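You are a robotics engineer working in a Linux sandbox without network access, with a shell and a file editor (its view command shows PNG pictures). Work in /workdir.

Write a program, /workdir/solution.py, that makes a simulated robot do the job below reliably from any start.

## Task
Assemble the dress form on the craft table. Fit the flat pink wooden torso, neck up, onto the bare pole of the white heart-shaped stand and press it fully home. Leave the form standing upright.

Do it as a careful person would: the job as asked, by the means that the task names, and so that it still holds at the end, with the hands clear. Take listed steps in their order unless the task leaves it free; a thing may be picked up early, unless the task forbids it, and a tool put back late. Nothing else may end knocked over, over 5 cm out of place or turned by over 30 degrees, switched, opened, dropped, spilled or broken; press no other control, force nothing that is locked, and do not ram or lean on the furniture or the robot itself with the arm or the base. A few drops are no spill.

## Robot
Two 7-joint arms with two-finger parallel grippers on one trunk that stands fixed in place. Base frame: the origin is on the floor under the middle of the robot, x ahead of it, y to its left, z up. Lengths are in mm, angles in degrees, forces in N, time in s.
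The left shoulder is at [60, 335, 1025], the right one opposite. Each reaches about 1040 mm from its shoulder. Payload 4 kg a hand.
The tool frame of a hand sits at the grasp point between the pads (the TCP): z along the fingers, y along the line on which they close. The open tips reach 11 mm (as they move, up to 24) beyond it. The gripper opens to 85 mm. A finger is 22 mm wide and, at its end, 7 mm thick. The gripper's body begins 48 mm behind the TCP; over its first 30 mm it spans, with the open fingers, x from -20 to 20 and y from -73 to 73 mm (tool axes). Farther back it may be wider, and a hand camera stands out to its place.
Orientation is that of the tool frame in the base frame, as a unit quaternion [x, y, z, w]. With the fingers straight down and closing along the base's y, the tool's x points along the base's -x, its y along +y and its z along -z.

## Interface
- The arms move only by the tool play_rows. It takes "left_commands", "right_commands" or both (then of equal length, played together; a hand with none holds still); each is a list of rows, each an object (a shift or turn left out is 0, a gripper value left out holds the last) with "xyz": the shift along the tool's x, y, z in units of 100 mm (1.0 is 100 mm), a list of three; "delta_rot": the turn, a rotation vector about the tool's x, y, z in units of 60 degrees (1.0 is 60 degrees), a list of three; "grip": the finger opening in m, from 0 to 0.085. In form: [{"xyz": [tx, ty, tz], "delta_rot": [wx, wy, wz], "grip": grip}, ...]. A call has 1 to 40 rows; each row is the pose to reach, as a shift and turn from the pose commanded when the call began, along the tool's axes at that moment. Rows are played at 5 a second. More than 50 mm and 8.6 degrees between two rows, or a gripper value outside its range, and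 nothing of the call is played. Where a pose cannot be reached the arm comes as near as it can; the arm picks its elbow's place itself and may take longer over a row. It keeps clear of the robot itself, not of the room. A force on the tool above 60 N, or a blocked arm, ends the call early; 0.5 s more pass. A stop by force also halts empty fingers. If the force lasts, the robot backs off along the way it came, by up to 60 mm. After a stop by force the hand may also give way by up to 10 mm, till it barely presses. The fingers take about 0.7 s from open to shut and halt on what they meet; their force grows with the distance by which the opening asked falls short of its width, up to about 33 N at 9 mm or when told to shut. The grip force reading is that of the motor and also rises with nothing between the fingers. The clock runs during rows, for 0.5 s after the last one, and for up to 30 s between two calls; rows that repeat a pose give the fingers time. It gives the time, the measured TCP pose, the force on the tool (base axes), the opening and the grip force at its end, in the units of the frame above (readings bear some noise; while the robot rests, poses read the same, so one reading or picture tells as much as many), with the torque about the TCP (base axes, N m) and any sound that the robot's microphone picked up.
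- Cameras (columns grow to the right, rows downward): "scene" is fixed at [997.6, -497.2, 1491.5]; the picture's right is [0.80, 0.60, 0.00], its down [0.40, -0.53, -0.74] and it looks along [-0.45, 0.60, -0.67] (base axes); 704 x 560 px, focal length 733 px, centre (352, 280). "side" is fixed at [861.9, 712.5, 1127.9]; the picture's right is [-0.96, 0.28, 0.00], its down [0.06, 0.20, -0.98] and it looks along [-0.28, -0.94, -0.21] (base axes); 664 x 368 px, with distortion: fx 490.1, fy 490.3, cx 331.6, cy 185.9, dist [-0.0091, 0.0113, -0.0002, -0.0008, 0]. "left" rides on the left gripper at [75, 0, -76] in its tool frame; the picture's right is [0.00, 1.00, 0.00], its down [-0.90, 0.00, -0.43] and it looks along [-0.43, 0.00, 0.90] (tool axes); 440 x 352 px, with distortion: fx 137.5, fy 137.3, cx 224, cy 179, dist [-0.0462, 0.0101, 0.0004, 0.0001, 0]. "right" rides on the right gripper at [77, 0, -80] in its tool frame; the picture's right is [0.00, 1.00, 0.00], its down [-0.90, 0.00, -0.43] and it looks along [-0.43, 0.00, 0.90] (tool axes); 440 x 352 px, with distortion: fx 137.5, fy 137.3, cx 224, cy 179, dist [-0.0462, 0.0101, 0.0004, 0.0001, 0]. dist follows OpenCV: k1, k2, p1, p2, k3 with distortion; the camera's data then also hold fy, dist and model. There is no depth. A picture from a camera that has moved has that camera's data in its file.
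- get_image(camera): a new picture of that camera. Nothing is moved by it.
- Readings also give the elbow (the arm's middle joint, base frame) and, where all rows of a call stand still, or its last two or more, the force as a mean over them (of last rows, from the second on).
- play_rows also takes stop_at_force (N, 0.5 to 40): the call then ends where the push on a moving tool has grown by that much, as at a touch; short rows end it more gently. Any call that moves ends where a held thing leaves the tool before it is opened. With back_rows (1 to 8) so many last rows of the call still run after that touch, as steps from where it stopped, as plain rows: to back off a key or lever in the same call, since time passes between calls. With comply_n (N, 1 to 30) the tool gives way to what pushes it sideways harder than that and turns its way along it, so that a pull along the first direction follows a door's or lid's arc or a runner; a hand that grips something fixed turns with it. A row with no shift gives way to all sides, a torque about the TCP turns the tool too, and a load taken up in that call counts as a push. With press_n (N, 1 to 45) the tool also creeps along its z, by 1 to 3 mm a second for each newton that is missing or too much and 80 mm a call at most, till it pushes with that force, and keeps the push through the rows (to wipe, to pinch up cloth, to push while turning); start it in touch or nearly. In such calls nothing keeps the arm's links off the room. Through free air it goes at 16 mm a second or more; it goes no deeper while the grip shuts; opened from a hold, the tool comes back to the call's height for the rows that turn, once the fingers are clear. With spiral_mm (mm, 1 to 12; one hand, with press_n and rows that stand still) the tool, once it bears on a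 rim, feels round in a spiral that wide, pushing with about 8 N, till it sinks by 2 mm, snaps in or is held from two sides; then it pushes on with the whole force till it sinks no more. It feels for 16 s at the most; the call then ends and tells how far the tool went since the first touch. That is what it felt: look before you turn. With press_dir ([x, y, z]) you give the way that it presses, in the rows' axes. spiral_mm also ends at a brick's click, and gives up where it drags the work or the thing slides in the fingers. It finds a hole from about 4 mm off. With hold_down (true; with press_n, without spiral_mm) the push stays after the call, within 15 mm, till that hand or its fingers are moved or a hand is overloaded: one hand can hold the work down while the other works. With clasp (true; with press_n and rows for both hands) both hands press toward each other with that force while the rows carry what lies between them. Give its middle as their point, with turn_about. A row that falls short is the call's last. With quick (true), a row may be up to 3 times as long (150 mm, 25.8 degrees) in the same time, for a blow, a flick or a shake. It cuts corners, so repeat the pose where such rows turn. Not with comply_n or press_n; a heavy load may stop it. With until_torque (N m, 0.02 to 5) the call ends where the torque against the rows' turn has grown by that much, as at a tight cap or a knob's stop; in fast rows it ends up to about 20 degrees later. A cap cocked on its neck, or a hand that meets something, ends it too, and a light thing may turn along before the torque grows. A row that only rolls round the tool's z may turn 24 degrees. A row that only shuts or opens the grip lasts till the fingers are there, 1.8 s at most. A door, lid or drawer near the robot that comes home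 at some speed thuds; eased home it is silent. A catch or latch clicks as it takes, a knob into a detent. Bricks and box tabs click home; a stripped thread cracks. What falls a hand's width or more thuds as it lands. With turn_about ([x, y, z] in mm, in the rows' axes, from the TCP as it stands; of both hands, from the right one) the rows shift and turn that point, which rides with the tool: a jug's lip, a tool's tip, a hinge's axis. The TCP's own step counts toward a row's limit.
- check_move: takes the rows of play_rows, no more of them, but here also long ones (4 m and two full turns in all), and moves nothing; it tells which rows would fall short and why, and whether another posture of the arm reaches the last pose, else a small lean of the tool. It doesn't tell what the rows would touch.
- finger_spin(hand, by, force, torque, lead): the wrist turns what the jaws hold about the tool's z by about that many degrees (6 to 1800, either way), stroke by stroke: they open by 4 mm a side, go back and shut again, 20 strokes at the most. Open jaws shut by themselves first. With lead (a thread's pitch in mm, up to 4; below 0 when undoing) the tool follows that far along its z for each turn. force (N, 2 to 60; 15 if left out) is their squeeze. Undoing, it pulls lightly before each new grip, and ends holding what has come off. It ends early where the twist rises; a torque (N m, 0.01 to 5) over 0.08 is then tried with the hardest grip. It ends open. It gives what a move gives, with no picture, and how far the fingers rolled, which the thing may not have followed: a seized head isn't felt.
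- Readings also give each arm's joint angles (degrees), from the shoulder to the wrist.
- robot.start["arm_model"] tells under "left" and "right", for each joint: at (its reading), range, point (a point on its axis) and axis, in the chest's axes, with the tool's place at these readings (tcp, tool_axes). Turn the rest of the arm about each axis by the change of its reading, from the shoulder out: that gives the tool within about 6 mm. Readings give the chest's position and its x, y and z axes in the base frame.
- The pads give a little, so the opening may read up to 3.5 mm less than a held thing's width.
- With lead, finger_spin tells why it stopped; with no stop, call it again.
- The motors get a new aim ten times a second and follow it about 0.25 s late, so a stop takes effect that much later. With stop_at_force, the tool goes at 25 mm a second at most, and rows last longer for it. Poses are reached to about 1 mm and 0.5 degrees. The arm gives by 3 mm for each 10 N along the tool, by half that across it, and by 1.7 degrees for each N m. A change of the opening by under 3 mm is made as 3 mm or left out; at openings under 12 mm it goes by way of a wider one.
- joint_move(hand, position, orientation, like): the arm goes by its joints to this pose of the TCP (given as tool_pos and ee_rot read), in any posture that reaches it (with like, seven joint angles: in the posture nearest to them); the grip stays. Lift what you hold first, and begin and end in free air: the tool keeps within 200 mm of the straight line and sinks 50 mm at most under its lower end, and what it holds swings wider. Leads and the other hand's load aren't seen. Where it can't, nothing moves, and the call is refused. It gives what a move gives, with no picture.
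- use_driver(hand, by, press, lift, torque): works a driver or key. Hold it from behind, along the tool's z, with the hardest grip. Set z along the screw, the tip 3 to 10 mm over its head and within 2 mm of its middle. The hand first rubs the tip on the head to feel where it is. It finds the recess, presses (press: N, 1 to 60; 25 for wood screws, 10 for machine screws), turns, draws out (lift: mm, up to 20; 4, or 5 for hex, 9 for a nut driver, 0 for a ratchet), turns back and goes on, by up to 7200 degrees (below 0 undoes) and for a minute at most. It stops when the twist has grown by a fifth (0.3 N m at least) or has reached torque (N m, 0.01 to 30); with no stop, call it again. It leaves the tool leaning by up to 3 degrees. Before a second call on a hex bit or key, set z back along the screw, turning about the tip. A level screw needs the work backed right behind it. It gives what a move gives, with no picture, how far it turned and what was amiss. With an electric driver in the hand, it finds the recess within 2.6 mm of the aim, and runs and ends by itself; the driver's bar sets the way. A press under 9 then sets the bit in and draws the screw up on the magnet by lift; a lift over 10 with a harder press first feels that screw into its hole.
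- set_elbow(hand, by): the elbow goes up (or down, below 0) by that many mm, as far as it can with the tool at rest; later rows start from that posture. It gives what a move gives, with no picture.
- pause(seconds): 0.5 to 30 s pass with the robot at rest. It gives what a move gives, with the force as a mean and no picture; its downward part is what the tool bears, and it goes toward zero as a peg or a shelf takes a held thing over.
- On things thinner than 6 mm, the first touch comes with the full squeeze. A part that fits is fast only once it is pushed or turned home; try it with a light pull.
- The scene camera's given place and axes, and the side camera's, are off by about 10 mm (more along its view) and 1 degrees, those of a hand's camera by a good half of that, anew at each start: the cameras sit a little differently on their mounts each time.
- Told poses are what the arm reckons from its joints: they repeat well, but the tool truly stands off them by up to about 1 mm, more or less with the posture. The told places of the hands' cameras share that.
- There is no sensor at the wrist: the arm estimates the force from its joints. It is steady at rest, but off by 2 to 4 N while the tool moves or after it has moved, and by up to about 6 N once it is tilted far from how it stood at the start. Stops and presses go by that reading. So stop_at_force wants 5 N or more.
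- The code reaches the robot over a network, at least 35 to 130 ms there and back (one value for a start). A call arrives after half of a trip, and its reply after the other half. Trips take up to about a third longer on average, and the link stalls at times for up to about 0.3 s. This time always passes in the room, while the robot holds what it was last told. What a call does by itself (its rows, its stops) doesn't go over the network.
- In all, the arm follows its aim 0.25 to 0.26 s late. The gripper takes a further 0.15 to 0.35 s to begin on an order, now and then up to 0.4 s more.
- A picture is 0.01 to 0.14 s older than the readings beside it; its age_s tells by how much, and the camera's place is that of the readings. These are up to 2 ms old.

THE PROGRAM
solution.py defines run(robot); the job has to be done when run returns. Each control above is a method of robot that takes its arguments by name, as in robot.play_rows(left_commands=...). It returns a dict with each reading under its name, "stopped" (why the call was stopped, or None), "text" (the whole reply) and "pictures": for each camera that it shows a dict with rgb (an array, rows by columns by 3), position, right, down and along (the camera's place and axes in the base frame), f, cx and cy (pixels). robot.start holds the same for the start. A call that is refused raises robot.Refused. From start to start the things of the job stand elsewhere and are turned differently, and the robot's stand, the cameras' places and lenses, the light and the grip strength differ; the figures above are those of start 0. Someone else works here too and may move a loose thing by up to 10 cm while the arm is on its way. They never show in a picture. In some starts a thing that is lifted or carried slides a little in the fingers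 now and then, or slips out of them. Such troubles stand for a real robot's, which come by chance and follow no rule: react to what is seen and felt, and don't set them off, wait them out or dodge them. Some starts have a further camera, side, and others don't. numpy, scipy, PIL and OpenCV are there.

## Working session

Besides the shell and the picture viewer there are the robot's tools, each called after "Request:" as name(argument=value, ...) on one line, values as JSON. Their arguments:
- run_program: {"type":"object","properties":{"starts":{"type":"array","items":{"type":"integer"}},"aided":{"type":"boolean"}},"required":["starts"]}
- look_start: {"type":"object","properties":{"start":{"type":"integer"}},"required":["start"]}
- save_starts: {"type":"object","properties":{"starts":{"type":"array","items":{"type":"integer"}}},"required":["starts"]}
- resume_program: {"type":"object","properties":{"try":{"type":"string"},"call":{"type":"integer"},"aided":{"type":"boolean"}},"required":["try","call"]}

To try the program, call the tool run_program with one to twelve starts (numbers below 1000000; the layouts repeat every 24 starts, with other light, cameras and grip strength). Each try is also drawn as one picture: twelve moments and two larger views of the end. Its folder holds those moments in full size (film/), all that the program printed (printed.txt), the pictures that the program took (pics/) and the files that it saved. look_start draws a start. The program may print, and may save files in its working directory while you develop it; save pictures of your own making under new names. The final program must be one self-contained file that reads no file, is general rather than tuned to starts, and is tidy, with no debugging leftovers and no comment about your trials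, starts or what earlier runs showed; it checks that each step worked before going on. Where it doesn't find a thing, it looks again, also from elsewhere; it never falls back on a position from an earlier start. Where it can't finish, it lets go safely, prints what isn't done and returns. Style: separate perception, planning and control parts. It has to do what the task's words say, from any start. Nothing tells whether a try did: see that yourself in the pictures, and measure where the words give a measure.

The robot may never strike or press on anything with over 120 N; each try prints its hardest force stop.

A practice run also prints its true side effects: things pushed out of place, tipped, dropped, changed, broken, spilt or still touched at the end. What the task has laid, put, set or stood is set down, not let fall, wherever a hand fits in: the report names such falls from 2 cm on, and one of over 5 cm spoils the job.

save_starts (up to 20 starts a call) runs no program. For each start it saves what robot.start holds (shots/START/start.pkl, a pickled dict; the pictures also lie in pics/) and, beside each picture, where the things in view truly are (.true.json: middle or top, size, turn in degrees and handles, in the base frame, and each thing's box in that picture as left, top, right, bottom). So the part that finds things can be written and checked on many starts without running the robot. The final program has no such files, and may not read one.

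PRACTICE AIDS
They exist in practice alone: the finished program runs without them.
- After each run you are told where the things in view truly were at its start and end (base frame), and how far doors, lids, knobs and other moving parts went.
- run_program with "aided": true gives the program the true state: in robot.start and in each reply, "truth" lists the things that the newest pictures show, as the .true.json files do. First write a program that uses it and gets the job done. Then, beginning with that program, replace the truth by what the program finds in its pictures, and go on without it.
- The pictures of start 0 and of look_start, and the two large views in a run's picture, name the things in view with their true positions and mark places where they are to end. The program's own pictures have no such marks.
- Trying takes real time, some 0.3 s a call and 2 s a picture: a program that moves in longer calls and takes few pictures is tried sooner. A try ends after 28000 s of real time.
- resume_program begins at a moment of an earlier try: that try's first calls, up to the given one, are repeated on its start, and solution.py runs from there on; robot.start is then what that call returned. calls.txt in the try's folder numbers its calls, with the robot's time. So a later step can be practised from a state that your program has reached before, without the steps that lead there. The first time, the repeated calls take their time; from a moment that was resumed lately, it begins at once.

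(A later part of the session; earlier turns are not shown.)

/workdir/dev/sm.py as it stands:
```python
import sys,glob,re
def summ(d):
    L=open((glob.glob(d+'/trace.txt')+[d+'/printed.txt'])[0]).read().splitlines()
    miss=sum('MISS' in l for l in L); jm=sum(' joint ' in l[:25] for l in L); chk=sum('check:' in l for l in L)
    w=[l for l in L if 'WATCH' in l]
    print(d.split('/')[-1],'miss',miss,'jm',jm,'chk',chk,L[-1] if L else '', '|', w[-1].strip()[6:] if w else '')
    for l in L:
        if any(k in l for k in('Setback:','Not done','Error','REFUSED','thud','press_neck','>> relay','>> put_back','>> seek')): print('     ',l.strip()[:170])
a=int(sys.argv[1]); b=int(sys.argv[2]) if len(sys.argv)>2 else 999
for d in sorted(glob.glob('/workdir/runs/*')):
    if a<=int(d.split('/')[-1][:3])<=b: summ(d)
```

Request:
run_program(starts=[3,5,6,7,8,9], aided=true)

```text
start 3: the program ran to its end; ended at 82 s after 61 calls; force stops 0; side effects: none; picture: runs/021_start3/film.png
truly, at the start (base frame, mm): heart-shaped stand middle [833.0, -148.0, 812.0], turned -3.0 degrees
truly, at the end (base frame, mm): heart-shaped stand middle [832.0, -149.0, 812.0], turned -3.0 degrees; pink torso middle [832.0, -147.0, 909.0], turned -147.0 degrees; white paper rose middle [1056.0, -131.0, 772.0], turned 135.0 degrees; white paper rose middle [1055.0, -179.0, 772.0], turned -127.0 degrees; green rose tray middle [1080.0, -155.0, 767.0], turned -90.0 degrees; white paper rose middle [1105.0, -131.0, 772.0], turned -171.0 degrees; white paper rose middle [1104.0, -179.0, 772.0], turned -9.0 degrees; small craft tongs middle [1132.0, -230.0, 766.0], turned 0.0 degrees; pink paper rose middle [1180.0, -130.0, 772.0], turned 18.0 degrees; pink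 paper rose middle [1180.0, -180.0, 772.0], turned -136.0 degrees
truly, parts that move: glue gun trigger turns from 0 (shut) to 20 (open) degrees: -0 at the start, -0 to -0 on the way, -0 at the end; glue stick in the gun slides from 0 (shut) to 52 (open) mm: 0 at the start, 0 to 0 on the way, 0 at the end
The dress form is assembled. misses 0

start 5: the program ran to its end; ended at 103 s after 86 calls; force stops 0; side effects: none; picture: runs/021_start5/film.png
truly, at the start (base frame, mm): heart-shaped stand middle [836.0, 4.0, 812.0], turned -118.0 degrees; pink torso middle [723.0, 80.0, 766.0], turned -90.0 degrees
truly, at the end (base frame, mm): heart-shaped stand middle [835.0, 3.0, 812.0], turned -118.0 degrees; pink torso middle [837.0, 2.0, 909.0], turned -136.0 degrees; white paper rose middle [956.0, -131.0, 772.0], turned 135.0 degrees; white paper rose middle [955.0, -179.0, 772.0], turned -127.0 degrees; green rose tray middle [980.0, -155.0, 767.0], turned -90.0 degrees; white paper rose middle [1005.0, -130.0, 772.0], turned -171.0 degrees; white paper rose middle [1004.0, -179.0, 772.0], turned -9.0 degrees; pearl-trimmed dress form middle [1133.0, 111.0, 872.0], turned -102.0 degrees; small craft tongs middle [1032.0, -230.0, 766.0], turned 0.0 degrees; peach-rose dress form middle [1111.0, 199.0, 779.0], turned -83.0 degrees; pink paper rose middle [1080.0, -130.0, 772.0], turned 18.0 degrees; pink paper rose middle [1080.0, -180.0, 772.0], turned -136.0 degrees; kraft paper sheet middle [1146.0, 190.0, 761.0], its own corners [[936.0, 427.0, 760.0], [935.0, -62.0, 760.0], [1356.0, -62.0, 760.0], [1357.0, 426.0, 760.0]], 100% lying open; pink rose tray middle [1105.0, -155.0, 767.0], turned -90.0 degrees; pink paper rose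 middle [1129.0, -131.0, 772.0], turned -88.0 degrees
truly, parts that move: glue gun trigger turns from 0 (shut) to 20 (open) degrees: -0 at the start, -0 to -0 on the way, -0 at the end; glue gun switch slides from 0 (shut) to 7 (open) mm: -0 at the start, -0 to -0 on the way, -0 at the end
Setback: the torso slipped out of the fingers
The dress form is assembled. misses 1

start 6: the program ran to its end; ended at 81 s after 62 calls; force stops 0; side effects: none; picture: runs/021_start6/film.png
truly, at the start (base frame, mm): heart-shaped stand middle [814.0, -28.0, 812.0], turned 94.0 degrees
truly, at the end (base frame, mm): heart-shaped stand middle [813.0, -28.0, 812.0], turned 94.0 degrees; pink torso middle [810.0, -28.0, 909.0], turned -138.0 degrees; white paper rose middle [1006.0, -81.0, 772.0], turned 135.0 degrees; white paper rose middle [1005.0, -129.0, 772.0], turned -127.0 degrees; green rose tray middle [1030.0, -105.0, 767.0], turned -90.0 degrees; white paper rose middle [1055.0, -81.0, 772.0], turned -171.0 degrees; white paper rose middle [1054.0, -129.0, 772.0], turned -9.0 degrees; small craft tongs middle [1082.0, -180.0, 766.0], turned 0.0 degrees; pink paper rose middle [1130.0, -80.0, 772.0], turned 18.0 degrees
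truly, parts that move: glue gun trigger turns from 0 (shut) to 20 (open) degrees: -0 at the start, -0 to -0 on the way, -0 at the end; glue gun switch slides from 0 (shut) to 7 (open) mm: -0 at the start, -0 to -0 on the way, -0 at the end
The dress form is assembled. misses 0

start 7: the program ran to its end; ended at 104 s after 78 calls; force stops 0; side effects: none; picture: runs/021_start7/film.png
truly, at the start (base frame, mm): heart-shaped stand middle [918.0, -176.0, 812.0], turned -139.0 degrees
truly, at the end (base frame, mm): heart-shaped stand middle [917.0, -178.0, 812.0], turned -139.0 degrees; pink torso middle [918.0, -179.0, 909.0], turned -140.0 degrees; white paper rose middle [1006.0, -131.0, 772.0], turned 135.0 degrees; white paper rose middle [1005.0, -179.0, 772.0], turned -127.0 degrees; green rose tray middle [1030.0, -155.0, 767.0], turned -90.0 degrees; white paper rose middle [1055.0, -131.0, 772.0], turned -171.0 degrees; white paper rose middle [1054.0, -179.0, 772.0], turned -9.0 degrees; small craft tongs middle [1082.0, -230.0, 766.0], turned 0.0 degrees; pink paper rose middle [1130.0, -130.0, 772.0], turned 18.0 degrees; pink paper rose middle [1130.0, -180.0, 772.0], turned -136.0 degrees; pink rose tray middle [1155.0, -155.0, 767.0], turned -90.0 degrees; glue gun switch middle [1144.0, -330.0, 859.0], slid to -0.0 (shut 0.0, open 7.0); pink paper rose middle [1179.0, -131.0, 772.0], turned -88.0 degrees; glue gun middle [1102.0, -330.0, 809.0], turned 180.0 degrees; silicone mat middle [1095.0, -330.0, 761.0], turned -90.0 degrees; glue gun trigger middle [1122.0, -330.0, 795.0], turned to -0.0 degrees (shut 0.0, open 20.0)
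truly, parts that move: glue gun switch slides from 0 (shut) to 7 (open) mm: -0 at the start, -0 to -0 on the way, -0 at the end; glue gun trigger turns from 0 (shut) to 20 (open) degrees: -0 at the start, -0 to -0 on the way, -0 at the end; glue stick in the gun slides from 0 (shut) to 52 (open) mm: 0 at the start, 0 to 0 on the way, 0 at the end
The dress form is assembled. misses 3

start 8: the program ran to its end; ended at 107 s after 89 calls; force stops 0; side effects: none; picture: runs/021_start8/film.png
truly, at the start (base frame, mm): heart-shaped stand middle [721.0, -13.0, 812.0], turned -60.0 degrees
truly, at the end (base frame, mm): heart-shaped stand middle [721.0, -14.0, 812.0], turned -60.0 degrees; pink torso middle [723.0, -12.0, 909.0], turned -134.0 degrees; white paper rose middle [1006.0, -81.0, 772.0], turned 135.0 degrees; white paper rose middle [1005.0, -128.0, 772.0], turned -127.0 degrees; green rose tray middle [1030.0, -105.0, 767.0], turned -90.0 degrees
The dress form is assembled. misses 5

start 9: the program ran to its end; ended at 85 s after 62 calls; force stops 0; side effects: none; picture: runs/021_start9/film.png
truly, at the start (base frame, mm): heart-shaped stand middle [866.0, -303.0, 812.0], turned 157.0 degrees; pink torso middle [773.0, 130.0, 766.0], turned -90.0 degrees
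truly, at the end (base frame, mm): heart-shaped stand middle [864.0, -304.0, 812.0], turned 157.0 degrees; pink torso middle [863.0, -306.0, 909.0], turned -148.0 degrees; white paper rose middle [1005.0, -129.0, 772.0], turned -127.0 degrees; white paper rose middle [1006.0, -81.0, 772.0], turned 135.0 degrees; green rose tray middle [1030.0, -105.0, 767.0], turned -90.0 degrees; white paper rose middle [1054.0, -129.0, 772.0], turned -9.0 degrees; small craft tongs middle [1082.0, -180.0, 766.0], turned 0.0 degrees; white paper rose middle [1055.0, -81.0, 772.0], turned -171.0 degrees; silicone mat middle [1095.0, -280.0, 761.0], turned -90.0 degrees; glue gun middle [1102.0, -280.0, 809.0], turned 180.0 degrees; glue gun switch middle [1144.0, -280.0, 859.0], slid to -0.0 (shut 0.0, open 7.0); pink paper rose middle [1130.0, -130.0, 772.0], turned -136.0 degrees; pink paper rose middle [1130.0, -80.0, 772.0], turned 18.0 degrees; pink rose tray middle [1155.0, -105.0, 767.0], turned -90.0 degrees; glue stick in the gun middle [1180.0, -280.0, 851.0], slid to 0.0 (shut 0.0, open 52.0); pink paper rose middle [1179.0, -81.0, 772.0], turned -88.0 degrees
truly, parts that move: glue stick in the gun slides from 0 (shut) to 52 (open) mm: 0 at the start, 0 to 0 on the way, 0 at the end; heat tool switch slides from 0 (shut) to 7 (open) mm: 0 at the start, 0 to 0 on the way, 0 at the end; glue gun switch slides from 0 (shut) to 7 (open) mm: -0 at the start, -0 to -0 on the way, -0 at the end
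The dress form is assembled. misses 0
```

```bash
cd /workdir; ls; python dev/sm.py 21; wc -l src/*.py
```

```text
__pycache__
dev
pics
runs
shots
solution.py
src
src_v1
start0
021_start3 miss 0 jm 0 chk 0 END t 82.5 calls 61 | off [-0.19 -0.04 -9.28] in torso xz [-0.17 -0.07] grasp [-5.03 66.  ] dip 25.5
021_start5 miss 1 jm 0 chk 0 END t 103.1 calls 86 | off [ 0.19  0.17 -8.85] in torso xz [0.24 0.  ] grasp [-2.36 67.07] dip 24.8
      Setback: the torso slipped out of the fingers
021_start6 miss 0 jm 0 chk 0 END t 80.7 calls 62 | off [ 0.63  0.09 -8.77] in torso xz [0.5  0.37] grasp [-4.78 66.25] dip 25.5
021_start7 miss 3 jm 0 chk 0 END t 104.2 calls 78 | off [-0.    0.11 -8.85] in torso xz [ 0.08 -0.11] grasp [-3.2  68.12] dip 25.4
021_start8 miss 5 jm 0 chk 0 END t 106.5 calls 89 | off [ 0.04 -0.34 -8.66] in torso xz [-0.31  0.27] grasp [-1.17 68.51] dip 24.2
021_start9 miss 0 jm 0 chk 0 END t 84.6 calls 62 | off [-0.22 -0.3  -9.2 ] in torso xz [-0.38  0.11] grasp [-1.3  67.73] dip 24.6
  179 src/a_geometry.py
  420 src/b_perception.py
  256 src/c_planning.py
  134 src/d_control.py
  348 src/e_task.py
 1337 total
```

```bash
cd /workdir; cat src/a_geometry.py src/b_perception.py
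```

```text
"""Fit the pink torso of a dress form onto the pole of its heart-shaped stand.

One hand lifts the flat torso by its hips and passes it to the other, which takes
it by its faces, turns it neck up, finds the pole under the eyes of both hand
cameras and presses it home.

Lengths are in mm, angles in degrees, forces in N. Poses are 4 x 4 matrices.
"""
import contextlib
import copy
import itertools
from collections import namedtuple

import cv2
import numpy as np
from scipy.interpolate import CubicSpline
from scipy.ndimage import gaussian_filter1d
from scipy.spatial.transform import Rotation

HANDS = ("left", "right")
OTHER = {"left": "right", "right": "left"}
SIDE = {"left": 1, "right": -1}
UP = np.array([0.0, 0.0, 1.0])


class Setback(Exception):
    """A step did not work; the job goes on from what is seen next."""


# ------------------------------------------------------------------ geometry

def unit(v):
    v = np.asarray(v, float)
    return v / np.maximum(np.linalg.norm(v, axis=-1, keepdims=True), 1e-12)


def frame(rotation=None, origin=(0, 0, 0)):
    pose = np.eye(4)
    if rotation is not None:
        pose[:3, :3] = rotation
    pose[:3, 3] = origin
    return pose


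def shift(x=0.0, y=0.0, z=0.0):
    return frame(origin=(x, y, z))


def turn(x=0.0, y=0.0, z=0.0):
    return frame(cv2.Rodrigues(np.radians([x, y, z], dtype=float))[0])


def inverse(pose):
    return frame(pose[:3, :3].T, -pose[:3, :3].T @ pose[:3, 3])


def apply(pose, points):
    return np.asarray(points) @ pose[:3, :3].T + pose[:3, 3]


def to_pose(step):
    """The pose made of a shift and a rotation vector."""
    return shift(*step[:3]) @ turn(*step[3:])


def to_step(pose):
    return np.r_[pose[:3, 3], Rotation.from_matrix(pose[:3, :3]).as_rotvec(degrees=True)]


def carry_over(pose):
    """Maps a small step of a frame to the step of a frame that rides on it at `pose`."""
    back, (x, y, z) = pose[:3, :3].T, np.radians(pose[:3, 3])
    lever = np.array([[0, z, -y], [-z, 0, x], [y, -x, 0]])
    return np.block([[back, back @ lever], [np.zeros((3, 3)), back]])


def angle_between(a, b):
    return np.degrees(np.arccos(np.clip(unit(a) @ unit(b), -1, 1)))


def bearing(v):
    return np.degrees(np.arctan2(v[1], v[0]))


def wrap(angle):
    return (angle + 180) % 360 - 180


def pointing(heading, dip, roll=0.0):
    """A frame whose z points this way; without roll its x is on the upper side."""
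    return turn(z=heading) @ turn(y=90 + dip) @ turn(z=180 + roll)


# -------------------------------------------------------------------- shapes

Plate = namedtuple("Plate", "points normals low high")


def plate(half_outline, low, high, spacing=2.5):
    """A flat part, mirrored about its y axis, as points along its outline."""
    points, normals = [], []
    for piece in half_outline:
        curve = CubicSpline(np.arange(len(piece)), piece)(np.linspace(0, len(piece) - 1, 200))
        run = np.r_[0, np.cumsum(np.linalg.norm(np.diff(curve, axis=0), axis=1))]
        marks = np.linspace(0, run[-1], 2 * round(run[-1] / spacing) + 1)
        even = np.column_stack([np.interp(marks, run, c) for c in curve.T])
        points.append(even[1::2])
        normals.append(unit(even[2::2] - even[:-2:2])[:, ::-1] * [1, -1])
    both = [np.vstack([np.vstack(a), np.vstack(a) * [-1, 1]]) for a in (points, normals)]
    return Plate(*[np.pad(a, ((0, 0), (0, 1))) for a in both], low, high)


# The torso's origin is the mouth of its hole, y runs to the neck, z through its faces.
TORSO_LENGTH, HIP_HEIGHT, HIP_WIDTH, HOLE_DEPTH = 112.7, 19.0, 46.9, 12.0
TORSO = plate([
    [(0, 0), (21.6, 0)],
    [(21.6, 0), (22.3, 4), (22.9, 8), (23.2, 12), (23.4, 16), (23.4, 20), (23.2, 24),
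     (22.6, 27.9), (21.6, 31.9), (20.4, 35.8), (19, 39.8), (17.5, 43.9), (16.8, 48),
     (17, 52), (17.9, 56), (18.9, 60), (20.2, 64), (21.7, 68), (23, 72), (24.2, 76),
     (25.3, 80), (26.2, 84), (26.8, 88), (26.4, 91.9), (25.2, 94.1), (23.6, 95.5),
     (20, 97.4), (15.2, 99.1), (10.7, 100.8), (8.1, 102.8), (6.9, 105.4), (6.7, 109),
     (6.5, TORSO_LENGTH)],
    [(6.5, TORSO_LENGTH), (0, TORSO_LENGTH)]], -6.0, 6.0)
TORSO_BOX = np.array([[(-27, 0, -6), (27, TORSO_LENGTH, 6)]])

# The stand's origin is on the table under its pole, y runs to the heart's notch.
POLE_RADIUS, POLE_TOP = 3.0, 104.0
HEART = plate([
    [(0, -30.6), (4.6, -27.9), (8.5, -25.4), (12.1, -22.9), (15.3, -20.3), (18.5, -17.5),
     (21.6, -14.5), (24.9, -11.1), (28.2, -7), (31.1, -2), (33.3, 3.9), (33.7, 10.3),
     (32, 16.5), (28.3, 21.8), (22.9, 25.3), (16.4, 26.3), (9.6, 24.5), (3.8, 19.5),
     (0, 13.5)]], 0.0, 8.0)
SEATED = shift(z=POLE_TOP - HOLE_DEPTH) @ turn(x=90)        # the torso in the stand's frame
PLATES = {"torso": TORSO, "stand": HEART}
MIDDLES = {"torso": (0, TORSO_LENGTH / 2, 0), "stand": (0, 0, 0)}

FULLY_OPEN = 85.0


def tip_reach(gap):
    """How far the fingertips stand beyond the grasp point at this opening."""
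    return 11 + 57.15 * (np.sqrt(1 - (gap / 114.3 - 0.1) ** 2) - 0.766)


def hand_boxes(gap):
    """The hand as boxes (two corners each) in its tool frame; the camera comes last."""
    inner, tip = gap / 2, tip_reach(gap)
    finger = np.array([[(-11, inner, tip - 38), (11, inner + 11, tip)],
                       [(-14, inner, tip - 60), (14, inner + 30, tip - 38)],
                       [(-20, 0.6 * inner, -90), (20, max(inner + 30, 62), tip - 60)]])
    fingers = np.sort(np.stack([finger, finger * [1, -1, 1]], 1).reshape(-1, 2, 3), axis=1)
    body = [[(-20, -40, -90), (20, 40, -47)],
            [(-38, -43, -150), (38, 43, -72)],
            [(-48, -48, -330), (48, 48, -140)],
            [(-62, -18, -125), (-30, 18, -85)],
            [(40, -28, -200), (115, 28, -135)],
            [(30, -22, -115), (100, 22, -70)]]
    return np.vstack([fingers, body])


def box_points(boxes):
    """Corners, edge middles and face middles of boxes."""
    mix = np.array(list(itertools.product((0, 0.5, 1), repeat=3)))
    return (boxes[:, :1] + mix * (boxes[:, 1:] - boxes[:, :1])).reshape(-1, 3)


def box_distance(boxes, points):
    outside = np.maximum(boxes[:, :1] - points, points - boxes[:, 1:])
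    return np.linalg.norm(np.maximum(outside, 0), axis=2).min()


def behind_boxes(boxes, eye, points):
    """Which points the boxes hide from the eye."""
    ray = points - eye + 1e-9
    a, b = (boxes[:, :1] - eye) / ray, (boxes[:, 1:] - eye) / ray
    enter, leave = np.minimum(a, b).max(2), np.maximum(a, b).min(2)
    return ((enter < leave) & (enter > 0) & (enter < 1)).any(0)


# ---------------------------------------------------------------- perception

TABLE_HEIGHT = 760.0
WORK_ZONE = ((540, 1100), (-620, 520))      # the table within reach of either arm

Edges = namedtuple("Edges", "points tangents group blur")
Evidence = namedtuple("Evidence", "information pull support")


def look_up(image, pixels):
    columns, rows = np.moveaxis(np.rint(pixels).astype(int), -1, 0)
    return image[rows.clip(0, image.shape[0] - 1), columns.clip(0, image.shape[1] - 1)]


def smooth_slope(profile):
    return gaussian_filter1d(profile, 1.4, axis=1, order=1, mode="nearest")


class View:
    """One picture of a hand's camera, with its lens and its told place."""

    def __init__(self, hand, picture):
        self.hand = hand
        self.rgb = picture["rgb"].astype(np.float32)
        axes = np.column_stack([picture["right"], picture["down"], picture["along"]])
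        self.told = frame(Rotation.from_matrix(axes).as_matrix(), picture["position"])
        self.focal = np.array([picture["f"], picture.get("fy", picture["f"])])
        self.centre = np.array([picture["cx"], picture["cy"]])
        self.distortion = picture.get("dist", np.zeros(5))
        smooth = cv2.GaussianBlur(self.rgb, (0, 0), 0.9)
        dy, dx = np.gradient(smooth, axis=(0, 1))
        slope = dx + 1j * dy
        self.grain = (slope ** 2).sum(2) / ((np.abs(slope) ** 2).sum(2) + 12.0 ** 2)
        self.pink = np.log(smooth + 10) @ [1, -2, 1]    # white, brown and wood are below zero

    def project(self, points):
        depth = np.maximum(points[..., 2], 1.0)
        a, b = np.clip(points[..., 0] / depth, -3, 3), np.clip(points[..., 1] / depth, -3, 3)
        k1, k2, p1, p2, k3 = self.distortion
        r = a * a + b * b
        radial = 1 + r * (k1 + r * (k2 + r * k3))
        return np.stack([a * radial + 2 * p1 * a * b + p2 * (r + 2 * a * a),
                         b * radial + 2 * p2 * a * b + p1 * (r + 2 * b * b)],
                        -1) * self.focal + self.centre

    def shows(self, points, margin=5):
        pixels, size = self.project(points), np.array(self.rgb.shape[1::-1])
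        return (points[..., 2] > 20) & ((pixels > margin) & (pixels < size - 1 - margin)).all(-1)

    def sample(self, pixels):
        return cv2.remap(self.rgb, pixels.astype(np.float32), None, cv2.INTER_CUBIC,
                         borderMode=cv2.BORDER_REPLICATE)

    def alignment(self, pixels, normals):
        """From 1 where a clear edge has this normal to -1 where one crosses it."""
        return (look_up(self.grain, pixels) * (normals @ [1, -1j]) ** 2).real

    def across(self, points, tangents):
        """Pixels of edge points and the edges' normals in the picture."""
        pixels = self.project(points)
        along = unit(self.project(points + 0.1 * tangents) - pixels)
        return pixels, np.stack([-along[..., 1], along[..., 0]], -1)

    def nearest_edges(self, pixels, normals, reach, round_hue=None):
        """Offset and strength of the colour edge next to each pixel, along its normal.

        A round thing is shaded up to its edge, so there only leaving its hue counts.
        """
        steps = np.arange(-reach - 2.5, reach + 2.6, 0.5)
        lines = pixels[:, None] + steps[:, None] * normals[:, None]
        aside = (normals[:, ::-1] * [1, -1])[:, None]
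        profile = sum(self.sample(lines + k * aside) for k in (-1, 0, 1)) / 3
        if round_hue is None:
            slope = 2 * np.linalg.norm(smooth_slope(profile), axis=2)
        else:
            slope = 4 * smooth_slope(np.linalg.norm(np.cross(profile, round_hue), axis=2))
        before, here, after = slope[:, :-2], slope[:, 1:-1], slope[:, 2:]
        steps = steps[1:-1]
        peaks = here * ((here >= before) & (here > after) & (np.abs(steps) <= reach))
        best = np.arange(len(pixels)), (peaks * np.exp(-(steps / reach) ** 2)).argmax(1)
        bend = np.minimum(before + after - 2 * here, -1e-6)
        return (steps + np.clip(0.25 * (before - after) / bend, -0.25, 0.25))[best], peaks[best]


def plate_edges(view, shape, pose):
    """The edges of a plate that face the camera; a thin wall counts as one blurred edge."""
    eye = inverse(pose)[:3, 3]
    near, far = shape.high, shape.low
    if eye[2] < (near + far) / 2:
        near, far = far, near
    front, back = shape.points + near * UP, shape.points + far * UP
    tangents = np.cross(UP, shape.normals) * np.sign(near - far)
    sight = unit(eye - front)
    wall = (sight * shape.normals).sum(1)
    face = sight[:, 2] * np.sign(near - far) > 0.15
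    pixels, normals = view.across(apply(pose, front), tangents @ pose[:3, :3].T)
    width = np.abs(((view.project(apply(pose, back)) - pixels) * normals).sum(1))
    broad = (wall > 0) & (width > 3.5) & (face | (wall > 0.4))
    thin = (wall > 0) & (width <= 3.5) & face
    kinds = [(front, tangents, face & (wall <= 0), 0 * width),
             ((front + back) / 2, tangents, thin, width / 2),
             (front, tangents, broad, 0 * width),
             (back, tangents, broad, 0 * width)]
    return [Edges(p[use], t[use], np.full(use.sum(), k), blur[use])
            for k, (p, t, use, blur) in enumerate(kinds)]


def pole_edges(pose):
    """The two flanks of the stand's pole."""
    aside = unit(np.cross(UP, inverse(pose)[:3, 3])) * POLE_RADIUS
    axis = np.arange(HEART.high + 6, POLE_TOP - 2, 2.5)[:, None] * UP
    return [Edges(axis + side * aside, np.tile(side * UP, (len(axis), 1)),
                  np.full(len(axis), group), np.zeros(len(axis)))
            for group, side in ((4, 1), (5, -1))]


def visible_edges(view, part, pose, screens):
    """The part's edges in this picture, less those behind screens (pose, boxes)."""
    pieces = plate_edges(view, PLATES[part], pose)
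    if part == "stand":
        pieces += pole_edges(pose)
    edges = Edges(*map(np.concatenate, zip(*pieces)))
    points = apply(pose, edges.points)
    keep = view.shows(points)
    for place, boxes in screens:
        back = inverse(place)
        keep &= ~behind_boxes(boxes, back[:3, 3], apply(back, points))
    return Edges(*[field[keep] for field in edges])


def inside(points):
    """Points of the torso's outline drawn well into it."""
    return (points - MIDDLES["torso"]) * (0.6, 0.9, 0.3) + MIDDLES["torso"]


def edge_motion(view, edges, pose):
    """Pixels and normals of edges, and how far each moves for a small step of the part."""
    points = apply(pose, edges.points)
    pixels, normals = view.across(points, edges.tangents @ pose[:3, :3].T)
    slide = np.column_stack([((view.project(points + 0.01 * axis) - pixels) * normals).sum(1)
                             for axis in pose[:3, :3].T]) / 0.01
    return pixels, normals, np.hstack([slide, np.radians(np.cross(edges.points, slide))])


def coarse_match(view, part, edges, pose, spread):
    """The best pose on a grid over the three doubts that show most in the picture."""
    _, normals, motion = edge_motion(view, edges, pose)
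    root = np.linalg.cholesky(spread + 1e-9 * np.eye(6))
    _, sizes, modes = np.linalg.svd(motion @ root / np.sqrt(len(motion)), full_matrices=False)
    ranges = [np.linspace(-3, 3, 2 * min(round(2.5 * size), 12) + 1) if size > 0.4 else [0.0]
              for size in sizes[:3]]
    grid = np.array(list(itertools.product(*ranges)))
    grid = grid[(grid ** 2).sum(1) < 12]
    steps = grid @ modes[:3] @ root.T
    turns = Rotation.from_rotvec(steps[:, 3:], degrees=True).as_matrix()

    def pixels(points):
        return view.project(apply(pose, points @ turns.transpose(0, 2, 1) + steps[:, None, :3]))

    score = view.alignment(pixels(edges.points[::2]), normals[::2]).mean(1)
    score -= 0.006 * (grid ** 2).sum(1)
    if part == "torso":
        score += 2 * look_up(view.pink, pixels(inside(edges.points[::4]))).clip(-0.2, 0.1).mean(1)
    return pose @ to_pose(steps[score.argmax()])


def weigh_edges(view, edges, pose, reach, slack):
    """What the picture's edges say about a small step of the part from this pose.

    Light and blur shift all edges of one kind alike, so each kind has a free offset,
    and the plate's outline as a whole may be off by `slack` pixels.
    """
    pixels, normals, motion = edge_motion(view, edges, pose)
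    offset, strength = view.nearest_edges(pixels, normals, reach)
    pole = edges.group >= 4
    if pole.any():
        axis = view.project(apply(pose, edges.points[pole] * UP))
        hue = unit(np.median(view.sample(axis[None])[0], axis=0))
        offset[pole], strength[pole] = view.nearest_edges(pixels[pole], normals[pole], reach, hue)
    found = (strength > 5) & (view.alignment(pixels + offset[:, None] * normals, normals) > 0.12)
    noise = np.hypot(0.3, 4 / np.maximum(strength, 1)) + 2 * edges.blur ** 2
    weight = found / noise ** 2 / (1 + (offset / (0.4 * reach + edges.blur)) ** 2) ** 2
    shared = np.column_stack([0.3 * (edges.group[:, None] == np.arange(6)), 2 * edges.blur,
                              slack * normals * (edges.group[:, None] < 4)])
    both = np.hstack([motion, shared])
    normal, pull = both.T @ (both * weight[:, None]), both.T @ (offset * weight)
    free = normal[:6, 6:] @ np.linalg.inv(normal[6:, 6:] + np.eye(shared.shape[1]))
    agrees = found & (np.abs(offset) < 1.0 + edges.blur)
    return Evidence(normal[:6, :6] - free @ normal[6:, :6], pull[:6] - free @ pull[6:],
                    agrees.mean())


def spot(view, camera, part, table_height, cell=2.0):
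    """Likely poses of a part that lies on the table, the best first.

    The picture is laid onto the plane of the part's top and matched with its outline.
    Both parts are far bluer than the wood.
    """
    shape = PLATES[part]
    xs, ys = (np.arange(*span, cell) for span in WORK_ZONE)
    plane = np.stack([*np.meshgrid(xs, ys), np.full((len(ys), len(xs)), table_height)], -1)
    points = apply(inverse(camera), plane + (shape.high - shape.low) * UP)
    blue = np.sqrt(np.maximum(view.sample(view.project(points))[..., 2], 0) + 10)
    slope = np.dstack(np.gradient(cv2.GaussianBlur(blue, (0, 0), 1.0))[::-1])
    field = slope / np.sqrt((slope ** 2).sum(2, keepdims=True) + 0.35 ** 2)
    field = (field * view.shows(points)[..., None]).astype(np.float32)
    middle = shape.points.mean(0)
    half = int(np.linalg.norm(shape.points - middle, axis=1).max() / cell) + 2
    field = cv2.copyMakeBorder(field, half, half, half, half, cv2.BORDER_CONSTANT)
    yaws, scores = np.arange(0, 360, 6), []
    for yaw in yaws:
        stencil = np.zeros((2 * half + 1, 2 * half + 1, 2), np.float32)
        cells = np.rint(apply(turn(z=yaw), shape.points - middle) / cell).astype(int) + half
        np.add.at(stencil, (cells[:, 1], cells[:, 0]), -apply(turn(z=yaw), shape.normals)[:, :2])
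        scores.append(cv2.matchTemplate(field, stencil, cv2.TM_CCORR) / len(cells))
    best, which = np.max(scores, 0), np.argmax(scores, 0)
    places = []
    while len(places) < 5 and best.max() > 0.45:
        row, column = np.unravel_index(best.argmax(), best.shape)
        places.append(shift(xs[column], ys[row], -shape.low)
                      @ turn(z=yaws[which[row, column]]) @ shift(*-middle))
        cv2.circle(best, (int(column), int(row)), int(30 / cell), 0, -1)
    return places


class Mount:
    """Where a hand's camera is told to ride, and the steady offset of the tool's reading.

    Both add up to the camera's told place; they come apart as the hand turns.
    """

    PRIOR, DOUBT, READING_NOISE = (77, 0, -80, 0, 0, 0), (2, 0.3, 2, 1, 1, 1), 0.2

    def __init__(self, tool, camera):
        self.rotation = tool[:3, :3].T @ camera[:3, :3]
        self.information = np.diag(1 / np.square(self.DOUBT))
        self.pull = self.information @ self.PRIOR
        self.add(tool, camera)

    def add(self, tool, camera):
        effect = np.hstack([tool[:3, :3], np.eye(3)]) / self.READING_NOISE
        self.information = self.information + effect.T @ effect
        self.pull = self.pull + effect.T @ (camera - tool)[:3, 3] / self.READING_NOISE
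        place, offset = np.split(np.linalg.solve(self.information, self.pull), 2)
        self.pose, self.offset = frame(self.rotation, place), shift(*offset)


class Scene:
    """Poses of the parts, hands and cameras, with their joint uncertainty.

    Every node has a pose in its parent. A hand's own pose is the small amount by
    which it stands off the place that the arm tells.
    """

    NODES = ("table", "stand", "torso", "left", "right", "left eye", "right eye")
    ARM_DOUBT = (0.5, 0.5, 0.5, 0.1, 0.1, 0.1)
    LYING_DOUBT = (12, 12, 0.2, 0.1, 0.1, 5)
    SEATED_DOUBT = (1, 3, 1, 1, 8, 1)
    CONVINCING = {"stand": 0.65, "torso": 0.75}
    OUTLINE_SLACK = {"stand": 0.4, "torso": 0.1}

    def __init__(self, start):
        self.parent, self.local, self.told, self.gap, self.mount = {}, {}, {}, {}, {}
        self.spread = np.zeros((6 * len(self.NODES),) * 2)
        self.place("table", None, shift(z=TABLE_HEIGHT), (0, 0, 3, 0, 0, 0))
        self.read(start)
        for hand in HANDS:
            self.place(hand, None, np.eye(4), self.ARM_DOUBT)
            self.mount[hand] = Mount(self.told[hand], View(hand, start["pictures"][hand]).told)
            self.place(hand + " eye", hand, self.mount[hand].pose, (4, 4, 5, 0.6, 0.6, 0.6))

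    def span(self, node):
        first = 6 * self.NODES.index(node)
        return slice(first, first + 6)

    def knows(self, node):
        return node in self.local

    def forget(self, node):
        self.local.pop(node, None)
        self.parent.pop(node, None)

    def place(self, node, parent, pose, doubt, about=np.eye(4)):
        self.parent[node], self.local[node] = parent, pose
        self.spread[self.span(node)] = self.spread[:, self.span(node)] = 0
        self.loosen(node, doubt, about)

    def loosen(self, node, doubt, about=np.eye(4)):
        """Adds doubt, given along and about the axes of the frame `about` in the node."""
        root = carry_over(inverse(about)) * doubt
        self.spread[self.span(node), self.span(node)] += root @ root.T

    def pose(self, node):
        if node in HANDS:
            return self.mount[node].offset @ self.told[node] @ self.local[node]
        parent = self.parent[node]
        return self.pose(parent) @ self.local[node] if parent else self.local[node]

    def as_told(self, hand, tool):
        """The pose that the arm would tell with its tool truly at this pose."""
        return inverse(self.mount[hand].offset) @ tool @ inverse(self.local[hand])

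    def tell(self, hand, pose):
        """Takes a hand's told pose; its error is another one the farther it has moved."""
        if self.knows(hand):
            step = to_step(inverse(self.told[hand]) @ pose)
            kept = np.exp(-(np.linalg.norm(step[:3]) / 600 + np.linalg.norm(step[3:]) / 120))
            self.local[hand] = to_pose(kept * to_step(self.local[hand]))
            self.spread[self.span(hand)] *= kept
            self.spread[:, self.span(hand)] *= kept
            self.loosen(hand, np.sqrt(1 - kept ** 2) * np.array(self.ARM_DOUBT))
        self.told[hand] = pose

    def read(self, reply):
        for hand in HANDS:
            rotation = Rotation.from_quat(reply[hand + "_ee_rot"]).as_matrix()
            self.tell(hand, frame(rotation, reply[hand + "_tool_pos"]))
            self.gap[hand] = reply[hand + "_finger_gap"]

    def take(self, view):
        """A hand camera's place is told more finely than that of its tool."""
        mount, eye = self.mount[view.hand], view.hand + " eye"
        seat = inverse(mount.pose) @ self.local[eye]
        mount.add(self.told[view.hand], view.told)
        self.local[eye] = mount.pose @ seat
        self.tell(view.hand, inverse(mount.offset) @ view.told @ inverse(mount.pose))
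        return view

    def camera(self, view):
        return self.pose(view.hand + " eye")

    def feel_table(self, hand):
        """Takes in that the lowest corner of this hand rests on the table."""
        corners = apply(self.pose(hand), box_points(hand_boxes(self.gap[hand])))
        pose, effect = self.relative(hand, "table")
        row = pose[2, :3] @ effect[:3]
        gain = self.spread @ row / (row @ self.spread @ row + 0.5 ** 2)
        step = gain * (self.pose("table")[2, 3] - corners[:, 2].min())
        self.local = {node: at @ to_pose(step[self.span(node)]) for node, at in self.local.items()}
        self.spread = self.spread - np.outer(gain, row @ self.spread)

    def relative(self, part, observer):
        """The part's pose in the observer's frame, and how each node's step changes it."""
        pose, effect = self.pose(part), np.zeros((6, len(self.spread)))
        for node, sign in ((part, 1), (observer, -1)):
            while node:
                effect[:, self.span(node)] += sign * carry_over(inverse(self.pose(node)) @ pose)
                node = self.parent[node]
        return inverse(self.pose(observer)) @ pose, effect

    def screens(self, view, part):
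        """What may stand between a camera and the part, in the camera's frame."""
        bodies = [(hand, hand_boxes(self.gap[hand])[:-1 if hand == view.hand else None])
                  for hand in HANDS]
        if part == "stand" and self.knows("torso"):
            bodies.append(("torso", TORSO_BOX))
        back = inverse(self.camera(view))
        return [(back @ self.pose(node), boxes + [[-2], [2]]) for node, boxes in bodies]

    def fit(self, view, part, needed=0.6):
        """Refines all poses by the part's edges in a hand camera's picture.

        Returns the share of edges that agree (None if the part is out of view), and
        changes nothing if that is less than needed.
        """
        eye, before = view.hand + " eye", dict(self.local)
        pose, effect = self.relative(part, eye)
        edges = visible_edges(view, part, pose, self.screens(view, part))
        if len(edges.points) < 25:
            return None
        guess = coarse_match(view, part, edges, pose, effect @ self.spread @ effect.T)
        step = np.zeros(len(self.spread))
        for reach in (4, 3, 3, 2, 2, 1.5, 1.5):
            edges = visible_edges(view, part, guess, self.screens(view, part))
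            if len(edges.points) < 20:
                self.local = before
                return None
            evidence = weigh_edges(view, edges, guess, reach, self.OUTLINE_SLACK[part])
            gain = self.spread @ effect.T @ np.linalg.inv(
                np.eye(6) + evidence.information @ effect @ self.spread @ effect.T)
            lag = to_step(inverse(guess) @ pose) - effect @ step
            step = gain @ (evidence.pull - evidence.information @ lag)
            self.local = {node: before[node] @ to_pose(step[self.span(node)]) for node in before}
            pose, effect = self.relative(part, eye)
            guess = pose
        if evidence.support < needed:
            self.local = before
        else:
            self.spread = self.spread - gain @ evidence.information @ effect @ self.spread
            self.spread = (self.spread + self.spread.T) / 2
        return evidence.support

    def find(self, view, part):
        """Looks for a part anywhere on the table, and for the torso on the pole as well."""
        guesses = [("table", pose, self.LYING_DOUBT)
                   for pose in spot(view, self.camera(view), part, self.pose("table")[2, 3])]
        if part == "torso" and self.knows("stand"):
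            guesses += [("stand", turn(z=yaw) @ SEATED, self.SEATED_DOUBT)
                        for yaw in range(0, 180, 20)]
        for parent, pose, doubt in guesses:
            seen = inverse(self.camera(view)) @ self.pose(parent) @ pose
            tint = look_up(view.pink, view.project(apply(seen, inside(TORSO.points))))
            if part == "torso" and np.median(tint) < -0.03:
                continue
            trial = copy.deepcopy(self)
            trial.place(part, parent, pose, doubt, shift(*MIDDLES[part]))
            if (trial.fit(view, part) or 0) >= self.CONVINCING[part]:
                vars(self).update(vars(trial))
                return True
        return False

    def track(self, view, part):
        """Whether the picture shows the part, where it was or wherever it now lies."""
        if self.knows(part):
            support = self.fit(view, part)
            if support is None or support >= 0.6 or self.parent[part] != "table":
                return (support or 0) >= 0.6
        return self.find(view, part)
```

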